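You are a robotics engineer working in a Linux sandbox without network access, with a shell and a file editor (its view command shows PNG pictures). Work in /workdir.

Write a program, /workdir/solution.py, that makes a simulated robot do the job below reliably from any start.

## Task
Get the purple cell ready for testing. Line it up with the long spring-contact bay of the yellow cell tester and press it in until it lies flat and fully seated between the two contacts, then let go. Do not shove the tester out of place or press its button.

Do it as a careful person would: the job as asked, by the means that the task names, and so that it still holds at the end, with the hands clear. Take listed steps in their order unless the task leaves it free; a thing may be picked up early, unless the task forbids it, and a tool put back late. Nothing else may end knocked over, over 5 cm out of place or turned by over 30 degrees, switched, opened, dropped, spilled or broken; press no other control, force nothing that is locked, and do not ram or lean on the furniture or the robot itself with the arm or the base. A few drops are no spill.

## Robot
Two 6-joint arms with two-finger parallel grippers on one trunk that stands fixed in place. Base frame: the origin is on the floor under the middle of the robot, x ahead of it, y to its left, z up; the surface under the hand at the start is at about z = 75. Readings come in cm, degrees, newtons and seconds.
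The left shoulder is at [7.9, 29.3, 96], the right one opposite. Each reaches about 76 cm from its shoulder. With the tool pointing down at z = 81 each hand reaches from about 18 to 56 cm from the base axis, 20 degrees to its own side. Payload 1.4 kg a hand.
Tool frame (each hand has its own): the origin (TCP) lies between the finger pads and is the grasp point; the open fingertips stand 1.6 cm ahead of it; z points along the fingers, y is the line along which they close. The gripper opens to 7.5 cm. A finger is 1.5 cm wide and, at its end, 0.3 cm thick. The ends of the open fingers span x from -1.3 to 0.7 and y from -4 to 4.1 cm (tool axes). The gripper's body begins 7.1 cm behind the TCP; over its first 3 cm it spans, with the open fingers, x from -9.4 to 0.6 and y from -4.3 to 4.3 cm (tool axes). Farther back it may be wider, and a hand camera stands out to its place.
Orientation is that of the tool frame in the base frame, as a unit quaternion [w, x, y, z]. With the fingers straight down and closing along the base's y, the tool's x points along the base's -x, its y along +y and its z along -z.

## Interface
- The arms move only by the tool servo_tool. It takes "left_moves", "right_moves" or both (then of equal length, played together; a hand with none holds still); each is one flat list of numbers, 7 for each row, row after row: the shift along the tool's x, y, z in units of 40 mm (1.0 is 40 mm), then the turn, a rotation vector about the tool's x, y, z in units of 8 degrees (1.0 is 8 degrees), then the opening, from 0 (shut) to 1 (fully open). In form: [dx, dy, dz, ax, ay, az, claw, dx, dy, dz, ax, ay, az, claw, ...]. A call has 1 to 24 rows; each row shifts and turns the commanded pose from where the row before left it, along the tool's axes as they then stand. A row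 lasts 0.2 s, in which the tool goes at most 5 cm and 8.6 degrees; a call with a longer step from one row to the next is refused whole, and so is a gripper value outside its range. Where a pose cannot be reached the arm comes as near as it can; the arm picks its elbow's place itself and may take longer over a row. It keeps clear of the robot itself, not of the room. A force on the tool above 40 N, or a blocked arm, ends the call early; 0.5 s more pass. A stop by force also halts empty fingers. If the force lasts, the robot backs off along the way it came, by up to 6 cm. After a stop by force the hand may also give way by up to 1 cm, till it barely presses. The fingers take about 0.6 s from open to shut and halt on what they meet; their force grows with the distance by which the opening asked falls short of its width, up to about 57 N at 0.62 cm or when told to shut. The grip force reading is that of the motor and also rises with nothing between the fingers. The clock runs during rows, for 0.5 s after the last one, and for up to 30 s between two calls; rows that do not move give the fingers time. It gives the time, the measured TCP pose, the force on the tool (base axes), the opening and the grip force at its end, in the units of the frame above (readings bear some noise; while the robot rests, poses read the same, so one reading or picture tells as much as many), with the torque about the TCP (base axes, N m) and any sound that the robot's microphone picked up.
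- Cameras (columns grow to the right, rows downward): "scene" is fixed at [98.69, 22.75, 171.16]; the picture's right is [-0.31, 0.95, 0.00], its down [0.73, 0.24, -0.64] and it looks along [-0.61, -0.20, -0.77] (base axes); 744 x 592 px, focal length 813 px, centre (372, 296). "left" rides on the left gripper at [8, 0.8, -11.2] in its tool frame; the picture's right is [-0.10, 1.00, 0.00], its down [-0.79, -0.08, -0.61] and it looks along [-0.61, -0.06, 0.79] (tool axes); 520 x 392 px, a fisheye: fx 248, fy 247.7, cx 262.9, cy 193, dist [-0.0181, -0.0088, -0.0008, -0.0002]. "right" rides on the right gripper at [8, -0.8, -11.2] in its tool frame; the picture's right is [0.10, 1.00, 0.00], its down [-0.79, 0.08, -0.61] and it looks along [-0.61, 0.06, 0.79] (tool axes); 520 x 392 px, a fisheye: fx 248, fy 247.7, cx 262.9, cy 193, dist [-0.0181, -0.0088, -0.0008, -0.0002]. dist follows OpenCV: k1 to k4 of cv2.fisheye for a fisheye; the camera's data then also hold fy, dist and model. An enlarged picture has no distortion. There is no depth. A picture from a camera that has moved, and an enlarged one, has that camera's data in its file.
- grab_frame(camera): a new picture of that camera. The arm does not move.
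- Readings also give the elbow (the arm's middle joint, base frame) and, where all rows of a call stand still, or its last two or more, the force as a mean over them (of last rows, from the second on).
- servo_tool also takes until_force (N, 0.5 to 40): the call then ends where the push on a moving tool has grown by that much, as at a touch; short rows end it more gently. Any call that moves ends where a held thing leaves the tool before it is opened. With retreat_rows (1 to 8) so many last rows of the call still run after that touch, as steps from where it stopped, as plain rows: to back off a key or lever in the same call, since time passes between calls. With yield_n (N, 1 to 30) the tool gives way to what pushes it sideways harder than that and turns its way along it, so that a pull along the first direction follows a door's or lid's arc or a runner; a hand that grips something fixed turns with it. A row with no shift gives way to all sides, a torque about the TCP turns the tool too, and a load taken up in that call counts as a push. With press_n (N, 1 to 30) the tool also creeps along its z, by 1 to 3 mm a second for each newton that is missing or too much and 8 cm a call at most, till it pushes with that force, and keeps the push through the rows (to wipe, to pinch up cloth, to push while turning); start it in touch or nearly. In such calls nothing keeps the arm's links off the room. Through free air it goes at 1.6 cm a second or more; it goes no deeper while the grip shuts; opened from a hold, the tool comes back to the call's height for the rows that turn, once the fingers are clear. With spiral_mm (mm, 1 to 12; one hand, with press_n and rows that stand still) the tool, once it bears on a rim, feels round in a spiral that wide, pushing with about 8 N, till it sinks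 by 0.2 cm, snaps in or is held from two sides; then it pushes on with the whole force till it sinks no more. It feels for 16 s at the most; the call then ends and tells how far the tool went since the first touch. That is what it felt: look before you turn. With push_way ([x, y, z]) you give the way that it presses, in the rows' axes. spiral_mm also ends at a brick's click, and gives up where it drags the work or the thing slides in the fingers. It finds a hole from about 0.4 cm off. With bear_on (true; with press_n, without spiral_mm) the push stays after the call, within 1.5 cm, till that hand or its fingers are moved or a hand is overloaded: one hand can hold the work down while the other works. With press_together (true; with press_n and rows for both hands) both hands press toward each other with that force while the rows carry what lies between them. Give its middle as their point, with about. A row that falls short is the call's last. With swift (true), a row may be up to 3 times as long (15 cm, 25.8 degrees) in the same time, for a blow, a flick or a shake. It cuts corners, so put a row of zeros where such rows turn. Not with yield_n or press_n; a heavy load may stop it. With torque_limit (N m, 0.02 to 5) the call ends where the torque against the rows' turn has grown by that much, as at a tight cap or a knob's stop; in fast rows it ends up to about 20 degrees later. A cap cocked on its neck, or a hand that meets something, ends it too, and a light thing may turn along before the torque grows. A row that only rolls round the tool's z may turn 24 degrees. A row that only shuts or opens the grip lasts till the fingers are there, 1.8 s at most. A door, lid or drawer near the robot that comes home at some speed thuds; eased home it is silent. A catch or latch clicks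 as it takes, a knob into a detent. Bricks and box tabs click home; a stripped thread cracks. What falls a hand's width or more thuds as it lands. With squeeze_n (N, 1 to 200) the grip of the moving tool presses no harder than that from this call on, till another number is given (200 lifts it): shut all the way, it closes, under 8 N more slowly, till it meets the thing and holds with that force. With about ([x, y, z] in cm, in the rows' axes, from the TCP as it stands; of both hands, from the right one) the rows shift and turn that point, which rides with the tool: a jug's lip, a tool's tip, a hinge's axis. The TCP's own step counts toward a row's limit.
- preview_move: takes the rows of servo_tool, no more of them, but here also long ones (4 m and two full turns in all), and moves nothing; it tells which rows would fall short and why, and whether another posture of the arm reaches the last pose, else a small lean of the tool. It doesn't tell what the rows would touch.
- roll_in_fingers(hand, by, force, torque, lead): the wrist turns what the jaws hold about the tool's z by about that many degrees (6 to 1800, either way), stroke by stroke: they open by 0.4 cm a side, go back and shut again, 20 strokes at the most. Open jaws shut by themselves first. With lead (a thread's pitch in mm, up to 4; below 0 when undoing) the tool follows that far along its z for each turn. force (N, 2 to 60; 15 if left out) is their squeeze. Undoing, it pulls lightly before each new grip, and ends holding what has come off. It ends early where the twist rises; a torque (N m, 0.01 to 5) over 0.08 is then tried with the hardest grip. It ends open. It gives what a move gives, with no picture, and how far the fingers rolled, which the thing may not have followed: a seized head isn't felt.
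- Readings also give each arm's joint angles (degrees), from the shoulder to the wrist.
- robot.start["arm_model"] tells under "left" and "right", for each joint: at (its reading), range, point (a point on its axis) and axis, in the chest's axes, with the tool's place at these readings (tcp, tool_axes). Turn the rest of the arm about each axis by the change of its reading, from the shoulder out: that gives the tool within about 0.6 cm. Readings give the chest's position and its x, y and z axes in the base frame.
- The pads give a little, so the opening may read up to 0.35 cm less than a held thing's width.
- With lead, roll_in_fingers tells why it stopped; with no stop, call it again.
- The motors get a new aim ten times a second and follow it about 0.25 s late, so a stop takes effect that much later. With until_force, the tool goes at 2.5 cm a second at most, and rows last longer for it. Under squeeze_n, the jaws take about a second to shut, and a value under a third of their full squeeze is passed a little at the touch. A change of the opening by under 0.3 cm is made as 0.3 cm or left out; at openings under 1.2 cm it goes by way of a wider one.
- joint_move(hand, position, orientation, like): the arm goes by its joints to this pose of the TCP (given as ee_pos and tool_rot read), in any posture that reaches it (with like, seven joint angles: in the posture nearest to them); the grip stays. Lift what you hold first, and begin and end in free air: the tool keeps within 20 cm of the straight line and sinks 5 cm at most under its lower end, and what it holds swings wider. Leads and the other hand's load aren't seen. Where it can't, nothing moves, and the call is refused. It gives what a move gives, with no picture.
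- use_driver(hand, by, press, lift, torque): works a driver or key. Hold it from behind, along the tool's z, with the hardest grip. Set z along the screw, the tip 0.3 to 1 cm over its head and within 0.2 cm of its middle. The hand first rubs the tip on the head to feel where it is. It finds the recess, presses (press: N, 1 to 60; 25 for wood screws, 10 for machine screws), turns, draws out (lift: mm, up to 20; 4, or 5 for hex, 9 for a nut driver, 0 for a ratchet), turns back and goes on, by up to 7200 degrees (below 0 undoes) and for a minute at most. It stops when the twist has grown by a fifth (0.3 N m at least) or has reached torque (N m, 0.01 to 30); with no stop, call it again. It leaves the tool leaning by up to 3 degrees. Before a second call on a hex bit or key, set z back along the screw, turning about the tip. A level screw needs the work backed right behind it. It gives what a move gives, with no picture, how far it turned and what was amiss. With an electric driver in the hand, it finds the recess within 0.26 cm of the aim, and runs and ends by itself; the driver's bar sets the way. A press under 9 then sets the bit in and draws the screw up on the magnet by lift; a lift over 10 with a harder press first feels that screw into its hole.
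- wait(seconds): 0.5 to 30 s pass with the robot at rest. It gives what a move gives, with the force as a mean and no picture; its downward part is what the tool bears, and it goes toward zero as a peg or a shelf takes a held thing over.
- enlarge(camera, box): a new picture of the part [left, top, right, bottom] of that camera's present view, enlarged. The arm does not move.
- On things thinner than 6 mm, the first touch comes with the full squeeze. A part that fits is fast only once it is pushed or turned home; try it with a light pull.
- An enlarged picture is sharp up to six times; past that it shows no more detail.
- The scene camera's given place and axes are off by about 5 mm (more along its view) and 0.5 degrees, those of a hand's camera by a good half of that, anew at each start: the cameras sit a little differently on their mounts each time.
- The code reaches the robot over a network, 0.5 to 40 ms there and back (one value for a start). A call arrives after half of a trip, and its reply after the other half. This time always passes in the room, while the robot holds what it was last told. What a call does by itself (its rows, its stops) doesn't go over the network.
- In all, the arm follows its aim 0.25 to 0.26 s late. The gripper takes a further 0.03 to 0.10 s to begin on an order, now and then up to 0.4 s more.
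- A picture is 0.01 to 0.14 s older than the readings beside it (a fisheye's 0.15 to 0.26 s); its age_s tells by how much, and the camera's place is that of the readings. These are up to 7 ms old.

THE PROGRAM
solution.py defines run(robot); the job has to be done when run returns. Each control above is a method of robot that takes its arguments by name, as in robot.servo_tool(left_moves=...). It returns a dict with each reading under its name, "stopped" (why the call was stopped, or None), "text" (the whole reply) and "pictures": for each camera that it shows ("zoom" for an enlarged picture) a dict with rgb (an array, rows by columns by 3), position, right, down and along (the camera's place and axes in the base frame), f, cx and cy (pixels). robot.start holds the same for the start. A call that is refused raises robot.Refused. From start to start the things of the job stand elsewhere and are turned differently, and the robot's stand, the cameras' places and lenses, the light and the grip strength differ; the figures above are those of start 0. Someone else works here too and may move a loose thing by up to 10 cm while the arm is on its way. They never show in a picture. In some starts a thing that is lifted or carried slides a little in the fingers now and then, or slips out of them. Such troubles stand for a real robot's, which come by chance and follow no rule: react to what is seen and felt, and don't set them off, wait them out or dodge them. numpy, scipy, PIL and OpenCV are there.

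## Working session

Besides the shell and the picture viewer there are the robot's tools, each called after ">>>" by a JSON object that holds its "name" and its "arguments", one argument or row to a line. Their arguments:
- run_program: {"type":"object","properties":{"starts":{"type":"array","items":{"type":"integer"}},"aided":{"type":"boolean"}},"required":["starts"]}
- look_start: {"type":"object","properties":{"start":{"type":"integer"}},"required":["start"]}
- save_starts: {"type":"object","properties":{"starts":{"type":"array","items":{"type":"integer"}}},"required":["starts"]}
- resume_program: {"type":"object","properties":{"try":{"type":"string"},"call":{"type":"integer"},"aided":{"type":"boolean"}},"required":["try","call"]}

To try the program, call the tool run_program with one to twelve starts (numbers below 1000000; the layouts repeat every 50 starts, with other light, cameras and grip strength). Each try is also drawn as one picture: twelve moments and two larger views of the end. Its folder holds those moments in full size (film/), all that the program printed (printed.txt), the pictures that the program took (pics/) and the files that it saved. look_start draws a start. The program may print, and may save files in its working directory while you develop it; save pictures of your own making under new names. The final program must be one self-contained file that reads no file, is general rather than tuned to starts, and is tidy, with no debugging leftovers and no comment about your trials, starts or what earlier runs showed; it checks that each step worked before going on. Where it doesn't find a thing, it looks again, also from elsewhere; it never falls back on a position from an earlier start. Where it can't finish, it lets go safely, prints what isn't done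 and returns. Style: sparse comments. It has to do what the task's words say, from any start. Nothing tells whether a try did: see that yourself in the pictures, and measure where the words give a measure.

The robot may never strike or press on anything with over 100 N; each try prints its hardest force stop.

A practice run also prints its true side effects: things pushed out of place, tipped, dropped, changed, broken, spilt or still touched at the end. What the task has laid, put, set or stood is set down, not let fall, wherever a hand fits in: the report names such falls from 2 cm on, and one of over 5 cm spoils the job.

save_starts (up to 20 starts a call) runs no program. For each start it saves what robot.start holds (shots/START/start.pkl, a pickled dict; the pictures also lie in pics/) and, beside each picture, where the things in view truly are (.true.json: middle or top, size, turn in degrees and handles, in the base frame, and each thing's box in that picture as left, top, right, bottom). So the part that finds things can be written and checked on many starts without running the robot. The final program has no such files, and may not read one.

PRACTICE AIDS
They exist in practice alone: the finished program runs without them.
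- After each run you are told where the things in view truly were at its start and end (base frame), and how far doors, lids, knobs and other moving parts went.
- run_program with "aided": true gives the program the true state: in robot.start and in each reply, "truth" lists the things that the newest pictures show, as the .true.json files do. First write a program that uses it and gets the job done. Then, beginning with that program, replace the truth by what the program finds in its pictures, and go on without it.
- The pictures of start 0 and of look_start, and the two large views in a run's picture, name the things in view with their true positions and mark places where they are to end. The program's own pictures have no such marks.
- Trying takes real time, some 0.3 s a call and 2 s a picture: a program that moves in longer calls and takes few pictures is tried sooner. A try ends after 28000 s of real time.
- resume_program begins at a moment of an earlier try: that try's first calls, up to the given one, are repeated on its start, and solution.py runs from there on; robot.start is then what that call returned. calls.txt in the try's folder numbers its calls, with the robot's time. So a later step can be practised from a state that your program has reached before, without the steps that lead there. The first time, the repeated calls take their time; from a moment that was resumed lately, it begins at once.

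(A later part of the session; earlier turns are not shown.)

```bash
cd /workdir && ls && wc -l src/* && cat src/e_job.py
```

```text
body.py
build.sh
cal.pkl
calib.py
check.sh
ds.py
eps.pkl
exp_lib.py
final.py
hue.py
kin.py
lg.sh
lift.py
mont.py
mot.py
pics
rel.py
runs
shots
shove.py
slides.py
solution.py
src
src_old_016
src_old_027
src_old_030
src_old_036
src_old_044
stall.py
start0
summ.py
t1.py
t10.py
t11.py
t12.py
t13.py
t14.py
t15.py
t2.py
t3.py
t4.py
t5.py
t6.py
t7.py
t8.py
t9.py
tabulate_starts.py
util.py
wb.py
win.py
   79 src/a_geom.py
   93 src/b2_find.py
  329 src/b_vision.py
   80 src/c_arm.py
  199 src/d_hand.py
  591 src/e_job.py
   69 src/z_dev.py
 1440 total


# ---------------------------------------------------------------- planning

class Grip:
    """A way to hold the cell: with the hand's camera over the plus end (side 1) or the minus end (-1)."""

    def __init__(self, hand, side, pitch, roll=0, cost=0):
        self.hand, self.side, self.pitch, self.roll, self.cost = hand, side, pitch, roll, cost

    def on(self, cell):
        R = facing(self.side * cell.axis, self.roll, self.pitch)
        return pose(R, cell.middle - R @ self.hand.pinch)

    def leaning_to(self, cell, most, spare=1.0):
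        """This grip with the least roll that reaches the cell, or None."""
        outward = self.hand.chain.outward(pose(p=cell.middle))
        way = 1 if facing(self.side * cell.axis, 10)[:3, 2] @ outward > 0 else -1
        for roll in way * np.arange(0, most + 1, 4):
            grip = Grip(self.hand, self.side, self.pitch, roll, self.cost + abs(roll))
            if self.hand.chain.at_ease(grip.on(cell), spare):
                return grip
        return None


def possible_grips(hands, cell, pitches, most_roll, spare=1.0):
    """Grips that reach the cell, the best first."""
    grips = [Grip(hand, side, pitch, cost=0.6 * abs(pitch - pitches[0])).leaning_to(cell, most_roll, spare)
             for hand in hands for side in (1, -1) for pitch in pitches]
    return sorted((grip for grip in grips if grip), key=lambda grip: grip.cost)


def best_grip(grips, goal, most_roll):
    """Of these grips, the one that brings the cell to the goal with the least leaning in all."""
    best, least = None, np.inf
    for grip in grips:
        there = grip.leaning_to(goal, most_roll) if grip.cost < least else None
        if there and grip.cost + 0.5 * abs(there.roll) < least:
            best, least = grip, grip.cost + 0.5 * abs(there.roll)
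    return best


# ---------------------------------------------------------------- the job

class SightingError:
    """Odds of the errors in the held cell's sighted place, lengthwise and in height.

    The two go together, as the error lies mostly along the line of sight. Where the cell comes to
    rest on a contact or a post, its true height is known, and it tips toward the end that is free.
    """

    def __init__(self, side):
        self.x, self.z = np.meshgrid(np.arange(-45, 46) / 100, np.arange(-20, 21) / 50)
        self.odds = self.bell((self.z + 0.03) / 0.11) * self.bell((side * self.x - 0.8 * self.z - 0.02) / 0.05)

    @staticmethod
    def bell(deviation):
        return (1 + deviation ** 2 / 3) ** -2

    def rested(self, sighted, slope, tipping):
        off = sighted[0] - self.x
        end = sighted[2] - self.z + np.sign(off) * CELL_HALF * slope
        self.odds *= 0.1 + self.bell((end - np.interp(np.abs(off), (0.14, 0.24), ON_EDGE)) / 0.06)
        self.odds *= np.interp(np.abs(off), (0.03, 0.08), (0.1, 1))
        self.odds *= 1.2 + np.tanh(np.sign(off) * tipping / 0.02)

    def likeliest(self):
        odds = gaussian_filter1d(self.odds, 4, axis=1)
        best = odds.sum(0).argmax()
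        return np.array([self.x[0, best], 0, np.average(self.z[:, best], weights=odds[:, best])])


class Job:
    def __init__(self, robot):
        self.robot = robot
        self.hands = [Hand(robot, "left"), Hand(robot, "right")]
        self.scene = Camera(robot, "scene")
        self.tester = self.cell = self.taken_from = None
        self.sureness, self.floor, self.attempts_held = 0.0, TABLE, 0
        self.setbacks = (Trouble, robot.Refused, ValueError, cv2.error)

    @property
    def bay(self):
        return Rod(apply(self.tester, [SEAT_X, 0, SEAT]), self.tester[:3, 0])

    @property
    def mouth(self):
        return Rod(self.bay.middle + 1.5 * UP, self.bay.axis)

    def over_tester(self, point, margin=0.0):
        x, y, _ = apply(inverse(self.tester), point)
        return abs(x) < 3.8 + margin and abs(y - 2.55) < 4.05 + margin

    def in_bay(self):
        """Whether the cell lies between the contacts, the right way round."""
        rod = self.cell.seen_from(inverse(self.tester))
        x, y, z = rod.middle
        return (abs(x - SEAT_X) < 0.3 and abs(y) < 0.5 and rod.axis[0] > 0 and abs(rod.axis[1]) < 0.15
                and z + CELL_HALF * abs(rod.axis[2]) < ENTERED + 0.33)

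    def seated(self):
        rod = self.cell.seen_from(inverse(self.tester))
        _, y, z = rod.middle
        return self.in_bay() and abs(y) < 0.2 and z + CELL_HALF * abs(rod.axis[2]) < SEAT + 0.25

    def sunk(self, hand):
        """Whether the held cell is down between the posts."""
        x, y, z = apply(inverse(self.tester) @ hand.tool, hand.held.middle)
        return np.hypot(x, y) < 1 and z < 2.85

    # ------------------------------------------------------------ finding

    def note_cell(self, view, rod):
        """Take this as the cell, its axis toward the plus end; earlier views count if it has kept its place."""
        last = self.cell
        if last and abs(rod.axis @ last.axis) > 0.9 and np.linalg.norm(rod.middle - last.middle) < 4:
            rod = rod.toward(last.axis)
        else:
            self.sureness = 0.0
        sureness = 0.7 * self.sureness + plus_ahead(view, rod)
        self.cell, self.sureness = rod.toward(sureness * rod.axis), abs(sureness)
        log('cell', self.cell.middle, self.cell.axis, round(self.sureness, 1))

    def spot_tester(self, camera, whole):
        for guess in yellow_spots(whole):
            tester = find_tester(camera.look((apply(guess, [0, 2.5, DECK]), 8)), guess, 180)
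            if tester is not None:
                eye = whole.place[:3, 3]
                origin = eye + (tester[:3, 3] - eye) * (eye[2] - TABLE) / (eye[2] - tester[2, 3])
                self.tester = pose(turn_onto(tester[:3, 2], UP) @ tester[:3, :3], origin)
                log('tester', self.tester[:3, 3], self.tester[:3, 0])
                return True
        return False

    def spot_cell(self, camera, whole):
        for _, guess in lying_cells(whole, TABLE + CELL_R):
            view = camera.look((guess.middle, 5))
            rod = loose_cell(view, TABLE + CELL_R)
            if rod is not None:
                ends = view.pixels(apply(inverse(view.place), rod.middle + np.outer([-2, 2], rod.axis)))
                a, b = view.on_level(ends, TABLE + SEAT + 0.3)
                if not self.over_tester((a + b) / 2):
                    a, b = view.on_level(ends, TABLE + CELL_R)
                self.note_cell(view, rod)
                self.cell = Rod((a + b) / 2, b - a).toward(self.cell.axis)
                return True
        return False

    def park(self, hand):
        place = hand.chain.points[0] * [1, 1.15, 0] + [19, 0, TABLE + 23]
        if not hand.held and np.linalg.norm(hand.tool[:3, 3] - place) > 3:
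            hand.rise(14)
            hand.jump(pose(facing([-1, 0]), place))

    def outlooks(self):
        """Cameras to look with: that of the scene, then the hands' from several places."""
        yield self.scene
        for hand in self.hands:
            if hand.held:
                yield hand.camera
            self.park(hand)
        yield self.scene
        for hand in () if any(hand.held for hand in self.hands) else self.hands:
            foot = hand.chain.points[0] * [1, 1, 0]
            for angle in (40, 15, 65):
                outward = turn(-np.sign(foot[1]) * np.radians(angle) * UP)[:, 0]
                hand.jump(pose(facing(np.cross(UP, outward)), foot + 38 * outward + (TABLE + 15) * UP))
                hand.send([], rest=3)
                yield hand.camera
            self.park(hand)

    def survey(self, need_cell):
        need_tester = True
        for camera in self.outlooks():
            whole = camera.look_round()
            need_tester = need_tester and not self.spot_tester(camera, whole)
            need_cell = need_cell and (need_tester or not self.spot_cell(camera, whole))
            if not need_tester and not need_cell:
                return
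        raise Trouble(f"the {'tester' if need_tester else 'cell'} is not to be seen")

    def free_places(self):
        for camera in self.outlooks():
            screens = [ball for hand in self.hands for ball in hand.bulk()]
            yield from bare_places(camera.look_round(), self.cell, screens)

    def see_tester(self, hand):
        """Find the tester from close by; the picture also shows what the hand holds."""
        held = [(apply(hand.tool, hand.held.middle), 3.2)] if hand.held else []
        for radius, turns in ((5.5, 0), (10, 180)):
            view = hand.camera.look((apply(self.tester, [0, 1.8, 2]), radius), *held)
            tester = find_tester(view, self.tester, turns)
            if tester is not None:
                self.tester = tester
                return view
        raise Trouble("the tester is not where it was")

    def see_on_tester(self, hand):
        """The tester and the cell on it, from one picture. Between the contacts the cell has few ways to lie."""
        last = self.cell.seen_from(inverse(self.tester))
        view = self.see_tester(hand)
        self.cell = last.seen_from(self.tester)
        rod, share = expected_cell(view, self.cell, np.cross(UP, self.cell.axis), (2, 2, 2, 0.5, 0.3))
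        x, y, z = apply(inverse(self.tester), rod.middle)
        log('  free', np.array([x, y, z]), rod.seen_from(inverse(self.tester)).axis, round(share, 2))
        share -= 0.08
        for z, slope in ((SEAT, 0), (ENTERED, 0), (ENTERED, 0.22), (ENTERED, -0.22)) if np.hypot(x, y) < 1.5 else ():
            guess = Rod([SEAT_X, 0, z], [1, 0, slope]).seen_from(self.tester)
            between, agreeing = expected_cell(view, guess, self.tester[:3, 1], (0.03, 0.2, 0.2, 0.05, 0.05), False)
            if agreeing > share:
                rod, share = between, agreeing
        if share < 0.35:
            raise Trouble("the cell is not where it was")
        self.note_cell(view, rod)
        log('on tester', self.cell.seen_from(inverse(self.tester)).middle, self.cell.seen_from(inverse(self.tester)).axis, round(share, 2), TRUE())

    def see_loose(self, hand, radius):
        if self.over_tester(self.cell.middle, 1):
            return self.see_on_tester(hand)
        for radius in (radius, 14):
            view = hand.camera.look((self.cell.middle, radius))
            for _, guess in lying_cells(view, self.cell.middle[2])[:1] if radius > 10 else ():
                view = hand.camera.look((guess.middle, 6))
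            rod = loose_cell(view, self.cell.middle[2])
            if rod is not None:
                return self.note_cell(view, rod)
        raise Trouble("the cell is not where it was")

    def see_held(self, hand, view=None):
        """Find the cell in the fingers anew, for it may have slid.

        Its ends show best against the table, so in a picture of the tester its place lengthwise is kept.
        """
        if not hand.holds():
            raise Trouble("the cell is not in the fingers")
        tool, last, rod, share = hand.tool, hand.held, None, 0.0
        if view is not None:
            guess = Rod(last.middle + last.axis * ((hand.gauged - last.middle) @ last.axis), last.axis)
            rod, share = expected_cell(view, guess.seen_from(tool), tool[:3, 1], (0.015, 0.1, 0.4, 0.03, 0.15))
            share += 0.15 * (share > 0 and self.sunk(hand))  # a post then hides one end
        if share < 0.3:
            view = view or hand.camera.look((apply(tool, last.middle), 4))
            anew, agreeing = expected_cell(view, last.seen_from(tool), tool[:3, 1], (0.6, 0.25, 0.6, 0.04, 0.15))
            if agreeing > share + 0.1:
                rod, share, hand.gauged = anew, agreeing, apply(inverse(tool), anew.middle)
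        if share < 0.2 or np.linalg.norm(rod.middle - apply(tool, hand.pinch)) > 3:
            raise Trouble("the cell is not to be seen in the fingers")
        hand.held = rod.seen_from(inverse(tool))
        log('  held', hand.held.middle, hand.held.axis, round(share, 2), hand.width)
        return rod

    # ------------------------------------------------------------ picking up

    def plan(self):
        """A grip, and where to lay the cell for a new grip if none takes it straight to the bay."""
        most_roll = 36 if self.over_tester(self.cell.middle) else 12
        grips = possible_grips(self.hands, self.cell, PITCHES, most_roll)
        grip = best_grip(grips, self.mouth, 40)
        if grip:
            return grip, None
        grips = grips or possible_grips(self.hands, self.cell, (0, -10, 10, -20, 20, -28), max(most_roll, 24), 0.5)
        bearers = [hand for hand in self.hands if possible_grips([hand], self.mouth, PITCHES[:2], 40)]
        for place in self.free_places() if grips and bearers else ():
            near = [hand for hand in bearers if 25 < np.linalg.norm((place - hand.chain.points[0])[:2]) < 49]
            for angle in (0, 180, 60, -60, 120, -120) if near else ():
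                there = Rod(place, turn(np.radians(angle) * UP) @ self.bay.axis)
                if best_grip(possible_grips(near, there, PITCHES[:2], 0, 2.0), self.mouth, 40):
                    grip = best_grip(grips[:8], there, 8)
                    if grip:
                        return grip, there
        raise Trouble("no hand can bring the cell to the bay")

    def approach(self, grip):
        """Bring the open fingers over the cell, wherever it has got to; False if this grip does not reach it there."""
        hand, chain = grip.hand, grip.hand.chain
        for other in self.hands:
            if other is not hand:
                self.park(other)
        hand.opening = 3.0
        T, close = grip.on(self.cell), False
        hand.rise(9)
        hand.travel(chain.above(T, 10), chain.above(T, 7))
        for _ in range(8):
            try:
                self.see_loose(hand, 4.5 if close else 7)
            except Trouble:  # a finger may hide it
                hand.rise(7)
                hand.glide(shifted(hand.aim, -4 * T[:3, 0] * [1, 1, 0]))
                self.see_loose(hand, 8)
                close = False
            change, T = gap(T, grip.on(self.cell)), grip.on(self.cell)
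            if not chain.at_ease(T, 0.25):
                return False
            if np.linalg.norm(change[:2]) > (1.5 if close else 3.5) or np.linalg.norm(change[3:]) > 0.3:
                hand.rise(6)
                hand.travel(chain.above(T, 7))
                close = False
            elif close:
                return True
            else:
                hand.glide(shifted(T, 2.8 * UP), pace=1.5)
                close = True
        raise Trouble("the cell does not keep its place")

    def touch_down(self, hand, point, goal):
        """Lower till the tool comes to rest on something, keeping a point of it over the goal."""
        stalls = 0
        for _ in range(14):
            before = apply(hand.tool, point)
            hand.nudge(point, (goal - before) * [1, 1, 0] - 0.4 * UP)
            log('  down', apply(hand.tool, point) - goal, np.degrees(hand.lead()), hand.bearing())
            stalls = stalls + 1 if before[2] - apply(hand.tool, point)[2] < 0.1 else 0
            if stalls > 1 and hand.bearing() > 2.8 or stalls > 2:
                return hand.ease()
        raise Trouble("the fingers met nothing")

    def pick(self, grip):
        hand = grip.hand
        for _ in range(3):
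            cell = self.cell
            R = turn_onto(unit(cell.axis * [1, 1, 0]), cell.axis) @ grip.on(cell)[:3, :3]
            hand.steer(hand.pinch, cell.middle + 1.7 * UP, R, (0.2, 0.4))
            hand.send([], rest=1)
            self.see_loose(hand, 4)
            change = np.linalg.norm(self.cell.middle - cell.middle)
            if change > 2 or self.cell.axis @ cell.axis < 0.95:
                raise Trouble("the cell has moved")
            if change < 0.5:
                break
        cell = self.cell
        hand.steer(hand.pinch, cell.middle + 0.7 * UP, R, (0.2, 0.3), 3)
        height = apply(inverse(self.tester), cell.middle)[2] if self.over_tester(cell.middle) else CELL_R
        if height > RAIL:
            hand.open(2.4)
            hand.steer(hand.pinch, cell.middle + max(0.2, 2.5 - height) * UP, R, (0.12, 0.15))
        else:
            self.taken_from = cell if height == CELL_R else self.taken_from
            self.touch_down(hand, hand.pinch, cell.middle)
            if abs(grip.roll) > 5:
                hand.open(2.0)
                self.touch_down(hand, hand.pinch, cell.middle)
        width = hand.opening
        hand.shut()
        log('shut', hand.width, apply(hand.tool, hand.pinch) - cell.middle, TRUE())
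        hand.held, self.attempts_held = Rod(hand.pinch, R.T @ cell.axis), 0
        self.floor = apply(hand.tool, hand.pinch)[2] - height
        self.floor = self.see_held(hand).middle[2] - height
        middle = hand.held.middle
        if height < RAIL:
            depth = (CELL_R - (width / 2 + 0.3) * abs(R[2, 1]) - 0.4 * abs(R[2, 0])) / abs(R[2, 2])
            hand.tips = np.array([hand.tips[0], middle[1], middle[2] + depth])
        self.lift(hand)
        self.see_held(hand)

    def lift(self, hand):
        """Raise the held cell just high enough to clear the tester, so that it cannot fall far."""
        middle = hand.held.middle
        if self.sunk(hand) and not self.comes_free(hand, middle, UP):
            self.let_go(hand)
            raise Trouble("the contacts hold the cell")
        start = apply(hand.tool, middle)
        if start[2] < self.floor + CARRY - 1.6:
            hand.nudge(middle, 1.2 * UP)
        hand.steer(middle, np.r_[start[:2], self.floor + CARRY - 0.2], None, (1.0, 0.45), 3)
        hand.send([], rest=1)

    def carry(self, hand, goal, most_roll):
        """Bring the held cell level above the goal; gives the grip that it then has."""
        side = np.sign(hand.held.axis[0])
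        pitch = np.degrees(np.arcsin(side * hand.held.axis[2]))
        grip = Grip(hand, side, pitch)
        grip = grip.leaning_to(goal, most_roll) or grip.leaning_to(goal, most_roll, 0.4)
        if grip is None:
            raise Trouble("the cell cannot be brought there with this grip")
        log('carry', side, grip.roll, pitch, TRUE())
        R = grip.on(goal)[:3, :3]
        hand.travel(pose(R, np.r_[goal.middle[:2], self.floor + CARRY] - R @ hand.held.middle), pace=2.0)
        return grip

    def let_go(self, hand):
        if hand.held:
            self.cell, hand.held = hand.held.seen_from(hand.tool), None
        hand.open(2.1)
        start = apply(hand.tool, hand.tips)
        if self.over_tester(self.cell.middle):
            self.draw_out(hand)
        else:
            hand.nudge(hand.tips, -0.9 * hand.tool[:3, 2])
        hand.nudge(hand.tips, start - 1.9 * hand.tool[:3, 2] - apply(hand.tool, hand.tips))
        hand.open(3.5)

    def comes_free(self, hand, point, way):
        """Draw a point of the tool up by a centimetre; if the light tester comes along, set it down again."""
        def height():
            self.see_tester(hand)
            return apply(inverse(self.tester) @ hand.tool, point)[2]

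        start, before = apply(hand.tool, point), height()
        hand.steer(point, start + way, None, (0.45, 0.4), 3)
        free = height() > before + 0.2
        log('drawn', round(before, 2), round(apply(inverse(self.tester) @ hand.tool, point)[2] - before, 2), apply(hand.tool, point) - start, TRUE())
        if not free:
            hand.steer(point, start, None, (0.15, 0.15), 3)
            self.see_tester(hand)
        return free

    def draw_out(self, hand):
        """A fingertip may be caught between the cell and a rail; leaning further frees it."""
        for _ in range(3):
            if self.comes_free(hand, hand.tips, -hand.tool[:3, 2]):
                return
            lower = -np.sign(hand.tool[2, 1])
            tip, R = hand.tips + [0, 1.2 * lower, -0.2], hand.tool[:3, :3] @ turn([np.radians(11) * lower, 0, 0])
            hand.glide(pose(R, apply(hand.aim, tip) - R @ tip), pace=1.0)

    def set_down(self, hand, place):
        self.carry(hand, place, 20)
        self.see_held(hand)
        hand.steer(hand.held.middle, np.r_[place.middle[:2], self.floor + 2.4], None, (0.5, 0.5), 3)
        self.touch_down(hand, hand.held.middle, place.middle)
        self.let_go(hand)

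    # ------------------------------------------------------------ putting in

    def insert(self, hand):
        """Lower the cell between the contacts, watching it and the tester in the same picture, and let go."""
        low = ENTERED + 0.008 * abs(self.carry(hand, self.mouth, 44).roll)
        error = SightingError(np.sign(hand.held.axis[0]))
        step, stalls, low_shifts, z, free_slope = None, 0, 0, 0.0, 0.0
        for _ in range(80):
            cell = self.see_held(hand, self.see_tester(hand))
            middle, axes, last_z = hand.held.middle, self.tester[:3, :3], z
            sighted = apply(inverse(self.tester), cell.middle) - [SEAT_X, 0, 0]
            x, y, z = sighted - error.likeliest()
            twist = turn_vector(turn_onto(cell.axis, self.bay.axis))
            skew, slope = np.degrees(np.linalg.norm(twist)), cell.axis @ axes[:, 2]
            stalls = stalls + 1 if step == "sink" and last_z - z < 0.1 else 0
            free_slope = free_slope if step == "sink" else slope
            resting = step == "sink" and abs(slope) > 0.075 or stalls > 1 and hand.bearing() > 2.5 or stalls > 2
            limit = max(low, ENTERED + 0.2) if resting or stalls else low
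            deep = z < limit and z + CELL_HALF * abs(slope) < low + 0.28
            astray = abs(x) > (0.09 if low_shifts > 1 and z > 2.8 else 0.3) or abs(y) > 0.45
            log('at', sighted, np.degrees(twist @ axes), 'lead', np.degrees(hand.lead()), hand.bearing(), TRUE(), step)
            if np.hypot(x, y) > 3.5 or skew > 20:
                step = "carry"
                self.lift(hand)
                self.carry(hand, self.mouth, 44)
            elif deep and step != "raise" and abs(y) < 0.45:
                hand.ease()
                return self.let_go(hand)
            elif z < 3.5 and resting or z < CLEAR and (astray or step == "raise"):
                step, low_shifts = "raise", 0
                if resting:
                    error.rested(sighted, slope, slope - free_slope)
                    log('blocked', sighted, slope, error.likeliest())
                if hand.bearing() > 0:
                    hand.ease()
                if not self.sunk(hand):
                    hand.nudge(middle, axes @ [0, 0, max(3.6 - z, 0.5)], joints=PLANE, rest=2)
                elif not self.comes_free(hand, middle, UP):
                    return self.let_go(hand)
            elif z > 3.95 or z > CLEAR and (abs(x) > 0.35 or abs(y) > 0.5 or skew > 2.5):
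                step, height = "near", max(3.6, z - 0.8) if np.hypot(x, y) < 0.8 and skew < 8 else max(z, 4.0)
                hand.nudge(middle, axes @ [-x, -y, height - z], twist, rest=2)
            elif (abs(x) > 0.05 or abs(y) > 0.25) and z > 2.85 and low_shifts < 2 and hand.bearing() < 2.5:
                step, low_shifts = "shift", low_shifts + (z < CLEAR)
                hand.nudge(middle, axes @ [-x, -y, 0], twist * UP, WRIST, rest=2)
            else:
                step = "sink"
                hand.nudge(middle, axes @ [0, -y, -np.clip(z - 2.7, 0.3, 0.6)], joints=PLANE, rest=2)
        raise Trouble("the cell would not line up with the bay")

    def press(self, hand, force):
        """Press on the cell, nearer its higher end, with the tips of the nearly shut fingers astride its back.

        Where the hand leans, the push leans half as much, so that the tips don't skid off.
        """
        R = hand.tool[:3, :3]
        astride, way = hand.tips - 0.55 * UP @ R, unit(R[:, 2] - UP)
        slope = self.cell.axis @ self.tester[:3, 2]
        goal = self.cell.middle + np.clip(8 * slope, -1, 1) * self.cell.axis
        hand.steer(astride, goal + 0.85 * UP, R, (0.15, 0.3))
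        hand.open(0.75)
        hand.steer(astride, goal + 0.55 * UP, R, (0.12, 0.35))
        log('astride', (apply(hand.tool, astride) - goal) @ self.tester[:3, :3], hand.width, TRUE())
        hand.nudge(astride, goal - apply(hand.tool, astride) - 0.3 * UP)
        log('touch', (apply(hand.tool, astride) - goal) @ self.tester[:3, :3], np.degrees(hand.lead()), hand.bearing(), TRUE())
        hand.push(astride, force * way)
        log('pushed', (apply(hand.tool, astride) - goal) @ self.tester[:3, :3], np.degrees(hand.lead()), hand.bearing(), hand.width, TRUE())
        hand.ease()
        if hand.width > 1.05:  # the fingers have slid down round the cell
            return self.let_go(hand)
        start = apply(hand.tool, astride)
        for rise in (0.9, 1.8):
            hand.nudge(astride, start - rise * way - apply(hand.tool, astride))
        hand.open(3.5)

    def seat(self, hand):
        """With the hand upright, whose camera then sees the cell's height best, press till the cell lies flat."""
        side = np.sign(hand.tool[:3, 0] @ self.bay.axis)
        grips = (Grip(hand, side, pitch).leaning_to(self.mouth, 44, 0.7) for pitch in (0, 6, -6, 12, -12, 18))
        grip = next((grip for grip in grips if grip), None)
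        if grip is None:
            raise Trouble("the cell is out of reach")
        hand.glide(shifted(grip.on(self.mouth), 1.6 * UP), pace=1.0)
        for force in (13, 19, 27, None):
            self.see_on_tester(hand)
            if self.seated():
                return
            if not self.in_bay():
                raise Trouble("the cell does not lie between the contacts")
            if force:
                self.press(hand, force)
        raise Trouble("the cell does not go all the way in")

    # ------------------------------------------------------------ the whole

    def holder(self):
        return next((hand for hand in self.hands if hand.held), None)

    def attempt(self):
        """Whether the cell is seated; it is not if it was only laid elsewhere."""
        hand = self.holder()
        if hand and self.attempts_held > 1 and self.taken_from:
            self.set_down(hand, self.taken_from)
            return False
        self.attempts_held += 1
        self.survey(need_cell=hand is None)
        if hand is None:
            for _ in range(4):
                grip, place = self.plan()
                log('plan', grip.hand.name, grip.side, grip.roll, grip.pitch, place and (place.middle, place.axis))
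                if self.approach(grip):
                    break
            else:
                raise Trouble("the cell is out of reach")
            hand = grip.hand
            if not self.in_bay():
                self.pick(grip)
            if hand.held and place:
                self.set_down(hand, place)
                return False
        if hand.held:
            self.insert(hand)
        self.seat(hand)
        return True

    def withdraw(self):
        """Bring the hands up into free air; a held cell only as high as it is carried."""
        for hand in self.hands:
            if hand.held and hand.holds():
                self.lift(hand)
                continue
            hand.held = None
            if hand.opening < 2 and hand.width > 0.95:
                hand.open(2.4)
            hand.rise(14)
            if hand.lost:
                hand.jump(hand.tool)

    def give_up(self):
        """Lay a held cell down, where it was taken from or else right here, and clear the hands."""
        hand = self.holder()
        for step in (self.withdraw, lambda: self.set_down(hand, self.taken_from or self.cell),
                     lambda: self.touch_down(hand, hand.pinch, apply(hand.tool, hand.pinch)),
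                     lambda: self.let_go(hand), self.withdraw):
            try:
                if self.holder() or step == self.withdraw:
                    step()
            except self.setbacks:
                continue

    def run(self):
        problem = None
        for _ in range(12):
            try:
                self.withdraw()
                if self.attempt():
                    self.withdraw()
                    print("The cell is seated in the tester.")
                    return
            except self.setbacks as trouble:
                problem = trouble
                log('TROUBLE', trouble, TRUE())
                log(__import__('traceback').format_exc()) if not isinstance(trouble, Trouble) else 0
        self.give_up()
        print(f"Not done: the cell is not seated, because {problem}.")


def run(robot):
    Job(robot).run()
```

```bash
cd /workdir && cat src/c_arm.py src/d_hand.py src/z_dev.py; cat build.sh final.py check.sh lg.sh
```

```text
# ---------------------------------------------------------------- the arms

class Chain:
    """Kinematics of one arm."""

    def __init__(self, start, name):
        model = start["arm_model"][name]
        chest = pose(np.array(start["chest axes"]).T, start["chest position"])
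        self.used = [i for i, axis in enumerate(model["axis"]) if np.linalg.norm(axis) > 0.5]
        self.home = np.radians(model["at"])[self.used]
        self.limits = np.radians(model["range"])[self.used]
        self.limits[2, 0] = np.radians(38)  # a straighter elbow follows its aim poorly
        self.points = apply(chest, model["point"])[self.used]
        self.axes = unit(np.array(model["axis"])[self.used] @ chest[:3, :3].T)
        self.tool = chest @ pose(Rotation.from_matrix(np.array(model["tool_axes"]).T).as_matrix(), model["tcp"])

    def forward(self, q):
        """The tool's pose and the Jacobian."""
        T, points, axes = np.eye(4), [], []
        for point, axis, angle in zip(self.points, self.axes, q - self.home):
            points.append(apply(T, point))
            axes.append(T[:3, :3] @ axis)
            R = turn(axis * angle)
            T = T @ pose(R, point - R @ point)
        T, axes = T @ self.tool, np.array(axes)
        return T, np.vstack([np.cross(axes, T[:3, 3] - np.array(points)).T, axes.T])

    def solve(self, target, q=None):
        """Joint angles for a pose, or None."""
        if q is None:
            q = self.home.copy()
            q[5] = 0
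            for joint in (0, 5):
                T = self.forward(q)[0]
                a, b = (self.outward(T), self.outward(target)) if joint == 0 else (T[:3, 0], target[:3, 0])
                way = self.forward(q)[1][5, joint]
                q[joint] += np.sign(way) * np.arctan2(np.cross(a, b)[2], a[:2] @ b[:2])
            q = np.clip(q, *self.limits.T)
        weights, last = np.array([1, 1, 1, 20, 20, 20]), np.inf
        for count in range(40):
            T, J = self.forward(q)
            miss, J = weights * gap(T, target), weights[:, None] * J
            size = np.linalg.norm(miss)
            if size < 0.01 or count > 5 and size > 0.97 * last:
                return q if size < 0.01 else None
            step = np.linalg.solve(J.T @ J + 0.3 * np.eye(6), J.T @ miss)
            q, last = np.clip(q + step * min(1, 0.5 / np.abs(step).max()), *self.limits.T), size
        return None

    def outward(self, T):
        return unit((T[:3, 3] - self.points[0]) * [1, 1, 0])

    def above(self, T, height):
        """A pose higher up and a little nearer, where the arm is stretched no more."""
        return shifted(T, height * (UP - 0.3 * self.outward(T)))

    def at_ease(self, T, spare=1.0):
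        """Whether the pose is reached with room to spare for corrections."""
        q = self.solve(shifted(T, spare * (1.5 * self.outward(T) + 1.5 * UP)))
        margin = spare * np.radians([6, 6, 4, 6, 6, 8])
        return q is not None and bool(np.all((q > self.limits[:, 0] + margin) & (q < self.limits[:, 1] - margin)))

    def route(self, start, q, goal):
        """Poses from start to goal as the joints would go, but changing height evenly and never overstretched."""
        last = self.solve(goal)
        if last is None:
            raise Trouble("a pose is out of reach")
        way = []
        for share in np.linspace(0, 1, int(np.degrees(np.abs(last - q).max()) / 10) + 2)[1:-1]:
            angles = q + share * (last - q)
            T = self.forward(angles)[0]
            T[2, 3] = start[2, 3] + share * (goal[2, 3] - start[2, 3])
            for _ in range(10):
                if self.solve(shifted(T, 0.5 * self.outward(T)), angles) is not None:
                    break
                T = shifted(T, -0.5 * self.outward(T))
            way.append(T)
        return [*way, goal]


class Camera:
    def __init__(self, robot, name, carrier=lambda: np.eye(4)):
        self.robot, self.name, self.carrier = robot, name, carrier
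        self.picture = robot.start["pictures"][name]
        self.mount = inverse(carrier()) @ camera_pose(self.picture)
        self.size = np.array(self.picture["rgb"].shape[1::-1])

    def enlarge(self, low, high):
        low = np.clip(low, 0, self.size - 30)
        box = [int(v) for v in (*low, *np.clip(high, low + 30, self.size))]
        return View(self.robot.enlarge(camera=self.name, box=box)["pictures"]["zoom"])

    def look(self, *balls):
        """An enlarged picture of balls, each a centre in the base frame and a radius."""
        rims = []
        for centre, radius in balls:
            centre = apply(inverse(self.carrier() @ self.mount), centre)
            right = unit(np.cross([0, 1, 0], centre))
            down = np.cross(unit(centre), right)
            rims.extend(raw_pixels(self.picture, centre + radius * np.array([right, -right, down, -down])))
        return self.enlarge(np.min(rims, 0), np.max(rims, 0))

    def look_round(self):
        return self.enlarge(0 * self.size, self.size)


class Hand:
    """One arm with its gripper and camera. aim is the commanded pose, which the soft arm trails."""

    STIFFNESS = np.array([80, 80, 80, 10, 10, 10]) * 100.0
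    DRAG = {1: (-0.9, 0.6), 4: (-0.2, 0.2)}
    RELIEF = np.array([1, 0.6, 0, 0, 0.5, 0.5])

    def __init__(self, robot, name):
        self.robot, self.name = robot, name
        self.chain = Chain(robot.start, name)
        self.reading = robot.start
        self.aim, self.opening = self.tool, 7.5
        self.camera = Camera(robot, name, lambda: self.tool)
        self.tips = np.array([-0.3, 0.0, 1.7])
        self.held = self.gauged = None
        self.lost = False

    @property
    def tool(self):
        w, x, y, z = self.reading[self.name + "_tool_rot"]
        return pose(Rotation.from_quat([x, y, z, w]).as_matrix(), self.reading[self.name + "_ee_pos"])

    @property
    def joints(self):
        return np.radians(self.reading[self.name + "_joint angles"])[self.chain.used]

    @property
    def width(self):
        return self.reading[self.name + "_opening"]

    @property
    def pinch(self):
        return self.tips - [0, 0, 0.65]

    def holds(self):
        return self.opening == 0 and 0.95 < self.width < 1.75

    def bulk(self):
        """Balls, each a centre and a radius, that roughly fill the hand and the forearm."""
        y = self.width / 2 + 0.5
        balls = np.array([(0, y, 0, 2), (0, -y, 0, 2), (-1, y, -4, 3), (-1, -y, -4, 3), (-3, 0, -10, 6),
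                          (8, 0, -11, 3), (-6, y, -6, 3), (-6, -y, -6, 3), (0, 0, -17, 5), (-4, 0, -23, 7)])
        forearm = np.linspace(apply(self.tool, [0, 0, -28]), self.reading[self.name + "_elbow"], 5)
        return [*zip(apply(self.tool, balls[:, :3]), balls[:, 3]), *((centre, 6) for centre in forearm)]

    def send(self, poses, rest=1, **options):
        """Command these poses one after the other, then some rows of rest."""
        claw, rows = float(np.clip(self.opening / 7.5, 0, 1)), []
        for T in poses:
            g = gap(self.aim, T)
            count = int(np.ceil(max(np.linalg.norm(g[:3]) / 3, np.degrees(np.linalg.norm(g[3:])) / 7.5, 0.1)))
            for i in range(count):
                R = moved(self.aim, g * i / count)[:3, :3]
                rows.append([*(g[:3] @ R / 4 / count), *(np.degrees(g[3:] @ R) / 8 / count), claw])
            self.aim = T
        rows += [[0, 0, 0, 0, 0, 0, claw]] * rest
        for i in range(0, len(rows), 24):
            moves = {self.name + "_moves": [float(v) for row in rows[i:i + 24] for v in row]}
            self.reading = self.robot.servo_tool(**moves, **options)
            reason = self.reading["stopped"] or ("out of reach" if "out of reach" in self.reading["text"] else None)
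            if reason and "left the tool" in reason and not self.held:
                self.aim = self.tool
                return
            if reason:
                self.aim, self.lost = self.tool, True
                raise Trouble(f"the {self.name} arm did not finish a move ({reason})")

    def glide(self, *poses, pace=2.5):
        """Along these poses, starting and ending gently so that the arm doesn't swing."""
        path = [self.aim, *poses]
        gaps = [gap(a, b) for a, b in zip(path, poses)]
        ends = np.cumsum([0] + [max(np.linalg.norm(g[:3]) / pace, np.degrees(np.linalg.norm(g[3:])) / 7, 1e-6)
                                for g in gaps])
        legs = int(ends[-1] / 11) + 1
        shares = (1 - np.cos(np.linspace(0, np.pi, int(1.6 * ends[-1] / legs) + 4)[1:])) / 2
        for leg in range(legs):
            marks = np.interp((leg + shares) * ends[-1] / legs, ends, range(len(ends)))
            pieces = np.minimum(marks.astype(int), len(gaps) - 1)
            self.send([moved(path[i], gaps[i] * (mark - i)) for i, mark in zip(pieces, marks)], 3 * (leg == legs - 1))

    def open(self, width):
        self.opening = width
        self.send([], rest=3)

    def shut(self):
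        self.opening = 0
        self.send([], rest=5, squeeze_n=25)

    def jump(self, T):
        """Through free air by the joints; this also makes the aim known anew."""
        x, y, z, w = Rotation.from_matrix(T[:3, :3]).as_quat()
        self.reading = self.robot.joint_move(hand=self.name, position=[float(v) for v in T[:3, 3]],
                                             orientation=[float(w), float(x), float(y), float(z)])
        self.aim, self.lost = T, False

    def travel(self, T, *then, pace=2.5):
        q = self.chain.solve(self.aim, self.joints)
        self.glide(*self.chain.route(self.aim, self.joints if q is None else q, T), *then, pace=pace)

    def rise(self, height):
        """Up till the tool is this high over the table, straight at first."""
        way = TABLE + height - self.tool[2, 3]
        if way > 1:
            first = shifted(self.aim, min(way, 1.5) * UP)
            try:
                self.glide(first, self.chain.above(first, max(way - 1.5, 0)))
            except Trouble:
                self.jump(self.chain.above(shifted(self.tool, -2 * self.chain.outward(self.tool)), way))

    def lead(self):
        """How far each joint's aim is ahead of the joint."""
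        return np.linalg.solve(self.chain.forward(self.joints)[1], gap(self.tool, self.aim))

    def offset(self, T, angles):
        """The pose T changed as the tool would be by these turns of the joints."""
        q = self.joints
        return moved(T, gap(self.chain.forward(q)[0], self.chain.forward(q + angles)[0]))

    def jacobian(self, point):
        T, J = self.chain.forward(self.joints)
        return np.vstack([J[:3] + np.cross(J[3:].T, T[:3, :3] @ point).T, J[3:]])

    def nudge(self, point, shift, twist=np.zeros(3), joints=ALL, rest=1):
        """A small move of a point of the tool by these joints; the tool may roll about its x axis.

        The big joints move by jerks, so the shoulder is left out of very small moves, and joints that are
        left out are relieved so that they don't creep.
        """
        weights, used = np.eye(6), np.isin(range(6), joints)
        weights[3:, 3:] = np.diag([1, 5, 5]) @ self.tool[:3, :3].T
        if joints == WRIST:
            weights[2, 2] = 0.05
        J, wanted, lead = weights @ self.jacobian(point), weights @ np.r_[shift, twist], self.lead()
        damping = np.diag(np.where(used, [1, 1, 12, 1, 1, 0.3], 1e9))
        change = np.linalg.solve(J.T @ J + damping, J.T @ wanted)
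        if abs(change[1]) < np.radians(0.15):
            damping[1, 1] = 1e9
            change = np.linalg.solve(J.T @ J + damping, J.T @ wanted)
        slack = np.where(used, 0, self.RELIEF * (np.radians([0, -0.15, 0, 0, 0, 0]) - lead))
        for joint, (back, forth) in self.DRAG.items():
            if change[joint] > np.radians(0.08):
                slack[joint] = max(0, np.radians(forth) - lead[joint])
            elif change[joint] < -np.radians(0.08):
                slack[joint] = min(0, np.radians(back) - lead[joint])
        count = int(np.linalg.norm(shift) / 0.45) + 1
        self.send([self.offset(self.aim, slack + change * (i + 1) / count) for i in range(count)], rest=rest)

    def steer(self, point, goal, R=None, within=(0.15, 0.35), tries=5):
        """Nudge a point of the tool to a goal, within a level and an upright tolerance."""
        for _ in range(tries):
            miss = goal - apply(self.tool, point)
            twist = np.zeros(3) if R is None else turn_vector(R @ self.tool[:3, :3].T)
            if abs(miss[2]) < within[1]:
                miss[2] = 0
            if np.linalg.norm(miss) < within[0] and np.linalg.norm(twist) < np.radians(2.5):
                return
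            self.nudge(point, miss, twist)

    def bearing(self):
        """The upward force on the tool, in newtons."""
        return self.reading.get(self.name + "_mean force", self.reading[self.name + "_ft_force"])[2]

    def push(self, point, force):
        """Bear on with this force vector. Each joint is aimed by its own give, so that the tool doesn't skid."""
        give = self.jacobian(point)[:3].T @ force / self.STIFFNESS
        count = int(np.linalg.norm(force) / 2) + 1
        self.send([self.offset(self.aim, give * (i + 1) / count) for i in range(count)], rest=3)

    def ease(self):
        """Stop bearing on anything, without moving."""
        lead = self.lead()
        count = int(np.linalg.norm(gap(self.tool, self.aim)[:3]) / 0.8) + 1
        self.send([self.offset(self.tool, lead * (1 - (i + 1) / count)) for i in range(count)])


# ---- development hooks
np.set_printoptions(precision=2, suppress=True, linewidth=220)
OFFSET = np.zeros(3)
STATE = {}
_LOG = []
def log(*a):
    _LOG.append(' '.join(str(x) for x in a))
    open('log.txt', 'a').write(f"[{STATE.get('n', 0)}] " + _LOG[-1] + '\n')
HANDS = {}
_init = Hand.__init__
def _new(s, r, n): _init(s, r, n); HANDS[n] = s
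Hand.__init__ = _new
class Spy:
    def __init__(s, r):
        s._r = r; s.start = r.start; s.Refused = r.Refused; s.note(r.start); STATE['n'] = 0
        if not all(k in (r.start.get('pictures') or {}) for k in ('left', 'right', 'scene')):
            s.start = dict(r.start); s.start['pictures'] = {}
            for k in ('left', 'right', 'scene'):
                o = r.grab_frame(camera=k); s.start['pictures'][k] = o['pictures'][k]; s.note(o)
    def note(s, o):
        for t in o.get('truth') or []:
            if t['name'] == 'lithium cell' and (('cell' not in STATE and abs(t['centre'][2] - 75.7) < .06) or 'cell' in STATE and s.mine(t, o)):
                STATE['cell'] = t
            if t['name'] == 'tester bay': STATE['bay'] = t
    def mine(s, t, o):
        others = [u for u in o['truth'] if u['name'] in ('remote control', 'cell tray')]
        STATE.setdefault('others', {}).update({u['name']: u['centre'] for u in others})
        b = np.array(STATE['bay']['top'][:2]) if 'bay' in STATE else np.array([50, 4])
        if 'b0' not in STATE: STATE['b0'] = b
        return all(np.linalg.norm(np.array(t['centre'][:2]) - STATE['b0'] - d) > 1.5 for d in ([-9.5, -26.3], [-26.9, -46]))
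    def __getattr__(s, k):
        f = getattr(s._r, k)
        def call(**a):
            STATE['n'] += 1
            o = f(**a); s.note(o)
            if k in ('servo_tool', 'joint_move'):
                n = a.get('hand') or ('left' if 'left_moves' in a else 'right'); h = HANDS.get(n)
                if h is not None:
                    old = h.reading; h.reading = o; g = gap(h.tool, h.aim)
                    open('trace.txt', 'a').write(f"[{STATE['n']}] {n[0]} t {o['t']} aim {h.aim[:3,3]} gap {g[:3]} {np.degrees(g[3:])} q {np.degrees(h.joints)} F {o[n + '_ft_force']} w {h.width} {o.get('heard') or ''} {TRUE()}\n"); h.reading = old
            if o.get('stopped'): log('STOPPED', o['stopped'], o.get('heard'))
            return o
        return call
def TRUE():
    if 'cell' not in STATE or 'bay' not in STATE: return ''
    c, b = STATE['cell'], STATE['bay']
    d = (np.array(c['centre']) - [*b['top'][:2], 75]) @ turn(UP * np.radians(b['yaw']))
    return f"TRUE {d} yaw {c['yaw']} bay {b['top'][:2]} {b['yaw']} top {b['top'][2]}"
DEBUG = {}
def POL(view, rod, groove, text):
    s = 0
    if 'cell' in STATE:
        a = np.radians(STATE['cell']['yaw']); s = np.sign(rod.axis @ [np.cos(a), np.sin(a), 0])
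        import pickle
        if s * (groove + text) < 0.7:
            pickle.dump(dict(rgb=view.rgb, f=view.f, centre=view.centre, place=view.place, middle=rod.middle, axis=rod.axis, sign=s), open(f"pol_{STATE['n']:03d}.pkl", 'wb'))
    log(f'  POL {"true" if s else "raw"} groove {(s or 1) * groove:.2f} text {(s or 1) * text:.2f}')
_run = run
def run(robot):
    import traceback
    try:
        _run(Spy(robot))
    except Exception:
        log(traceback.format_exc()); print(traceback.format_exc()[-600:])
    print(TRUE())
import builtins
def print(*a): builtins.print(' '.join(map(str, a))[:110])
#!/bin/bash
cat src/a_geom.py src/b_vision.py src/b2_find.py > solution.py; printf '\n\n' >> solution.py; cat src/c_arm.py src/d_hand.py src/e_job.py src/z_dev.py "$@" >> solution.py
python -m pyflakes solution.py 2>/dev/null; python -c "import ast;ast.parse(open('solution.py').read())"
import re
parts=[open(f'src/{n}.py').read().strip('\n') for n in ('a_geom','b_vision','b2_find','c_arm','d_hand','e_job')]
text='\n\n\n'.join(parts)+'\n'
text=''.join(l for l in text.splitlines(True) if not re.match(r'\s*(log|POL)\(',l))
open('solution.py','w').write(text)
python summ.py $1; python shove.py $1; python lift.py $1; python slides.py $1 | grep -v "left the tool; the commanded pose is now the measured one No*n*e*$"; grep -l Traceback runs/$1_*/log.txt; date
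#!/bin/bash
# lg.sh dir [from] [to] [extra filter]
awk -v a=${2:-0} -v b=${3:-9999} '{n=substr($1,2,length($1)-2)+0; if(n>=a&&n<=b)print}' runs/$1/log.txt | grep -v "tester n\|loose share\|POL${4:+\|$4}" | sed 's/ bay \[[^]]*\] [0-9.]*//; s/the commanded pose.*//; s/  */ /g' | cut -c1-170
```

```bash
cd /workdir && cat /tmp/arr.py; cat /tmp/mis.py; grep -n "CARRY\|^CLEAR\|^ENTERED\|^SEAT\|^RAIL" src/*.py; ls runs | tail -30
```

```text
import glob,re,numpy as np,collections
rows=[]
for d in sorted(glob.glob('runs/03[3-9]_*')+glob.glob('runs/04[0-8]_*')):
    try: L=open(d+'/log.txt').read().splitlines(); TR={int(l[1:l.index(']')]):l for l in open(d+'/trace.txt')}
    except Exception: continue
    c=None
    for l in L:
        if '] carry' in l and 'TRUE' in l:
            p=l.split(); c=(float(p[2]),float(p[3]),[float(v) for v in re.search(r'TRUE \[(.*?)\]',l).group(1).split()])
        elif '] at [' in l and c and 'TRUE' in l:
            n=int(l[1:l.index(']')]); t=[float(v) for v in re.search(r'TRUE \[(.*?)\]',l).group(1).split()]
            tr=TR.get(n-1); g=[float(v) for v in re.search(r'gap \[(.*?)\]',tr).group(1).split()] if tr else [0,0,0]
            if np.hypot(*c[2][:2])>5: rows.append((abs(c[1]),c[2][2],*t,g[2],d[5:]))
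            c=None
by=collections.defaultdict(list)
for r in rows: by[r[0]].append(r)
for k in sorted(by):
    a=np.array([r[1:6] for r in by[k]]); print(k,len(a),'lifted %.1f'%a[:,0].mean(),'arrive z mean %.2f sd %.2f min %.1f max %.1f'%(a[:,3].mean(),a[:,3].std(),a[:,3].min(),a[:,3].max()),'y %.2f sd %.2f'%(a[:,2].mean(),a[:,2].std()),'sag %.2f'%a[:,4].mean())
for r in sorted(rows,key=lambda r:r[4])[:12]: print(r)
for r in sorted(rows,key=lambda r:r[4])[-5:]: print(r)
import pickle,json,cv2,numpy as np
exec(open('/workdir/src/a_geom.py').read()+open('/workdir/src/b_vision.py').read()+open('/workdir/src/b2_find.py').read())
np.set_printoptions(precision=2,suppress=True)
log=lambda *a:0
st=pickle.load(open('shots/277/start.pkl','rb'))
w,x,y,z=st['left_tool_rot']; T0=pose(Rotation.from_quat([x,y,z,w]).as_matrix(),st['left_ee_pos'])
mount=inverse(T0)@camera_pose(st['pictures']['left'])
def load(n):
    p=json.load(open(f'runs/048_start277/pics/{n}_zoom.json')); p['rgb']=cv2.imread(f'runs/048_start277/pics/{n}_zoom.png')[...,::-1]
    return View(p)
last=Rod([-0.43,-0.08,1.55],[.99,0,-.1])
out=[]
for n in ('078','084','086','088','091','093'):
    v=load(n); tool=v.place@inverse(mount); im=v.rgb[...,::-1].copy()
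    im=cv2.resize(im,None,fx=2,fy=2,interpolation=cv2.INTER_CUBIC)
    for d,c in (((0.015,0.1,0.4,0.03,0.15),(0,255,0)),((0.6,0.25,0.6,0.04,0.15),(0,0,255)),((0.015,0.1,0.08,0.02,0.02),(255,255,0))):
        r,s=expected_cell(v,last.seen_from(tool),tool[:3,1],d); h=r.seen_from(inverse(tool)); print(n,d,h.middle,h.axis,round(s,2))
        P=v.pixels(cell_outline(r.seen_from(inverse(v.place)))[0])
        for p in P: cv2.circle(im,tuple(int(a) for a in 2*p+1),1,c,-1)
    m=(2*P.mean(0)).astype(int); hs=330
    im=cv2.copyMakeBorder(im,hs,hs,hs,hs,0)[m[1]:m[1]+2*hs,m[0]+hs-200:m[0]+hs+200]; out.append(im)
cv2.imwrite('/tmp/m.png',np.hstack(out[1:4]))
src/a_geom.py:16:SEAT, SEAT_X, ENTERED = 1.9, -0.065, 2.47
src/a_geom.py:18:CLEAR, CARRY = 3.2, 4.9
src/e_job.py:362:        if start[2] < self.floor + CARRY - 1.6:
src/e_job.py:364:        hand.steer(middle, np.r_[start[:2], self.floor + CARRY - 0.2], None, (1.0, 0.45), 3)
src/e_job.py:377:        hand.travel(pose(R, np.r_[goal.middle[:2], self.floor + CARRY] - R @ hand.held.middle), pace=2.0)
044_start172
044_start174
044_start175
044_start176
044_start178
044_start179
044_start180
044_start181
044_start182
045_start171
045_start181
045_start201
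045_start205
045_start208
045_start221
045_start223
045_start227
045_start231
045_start236
046_start204
046_start208
046_start217
046_start227
047_start152
047_start177
047_start186
047_start260
048_start177
048_start273
048_start277
```

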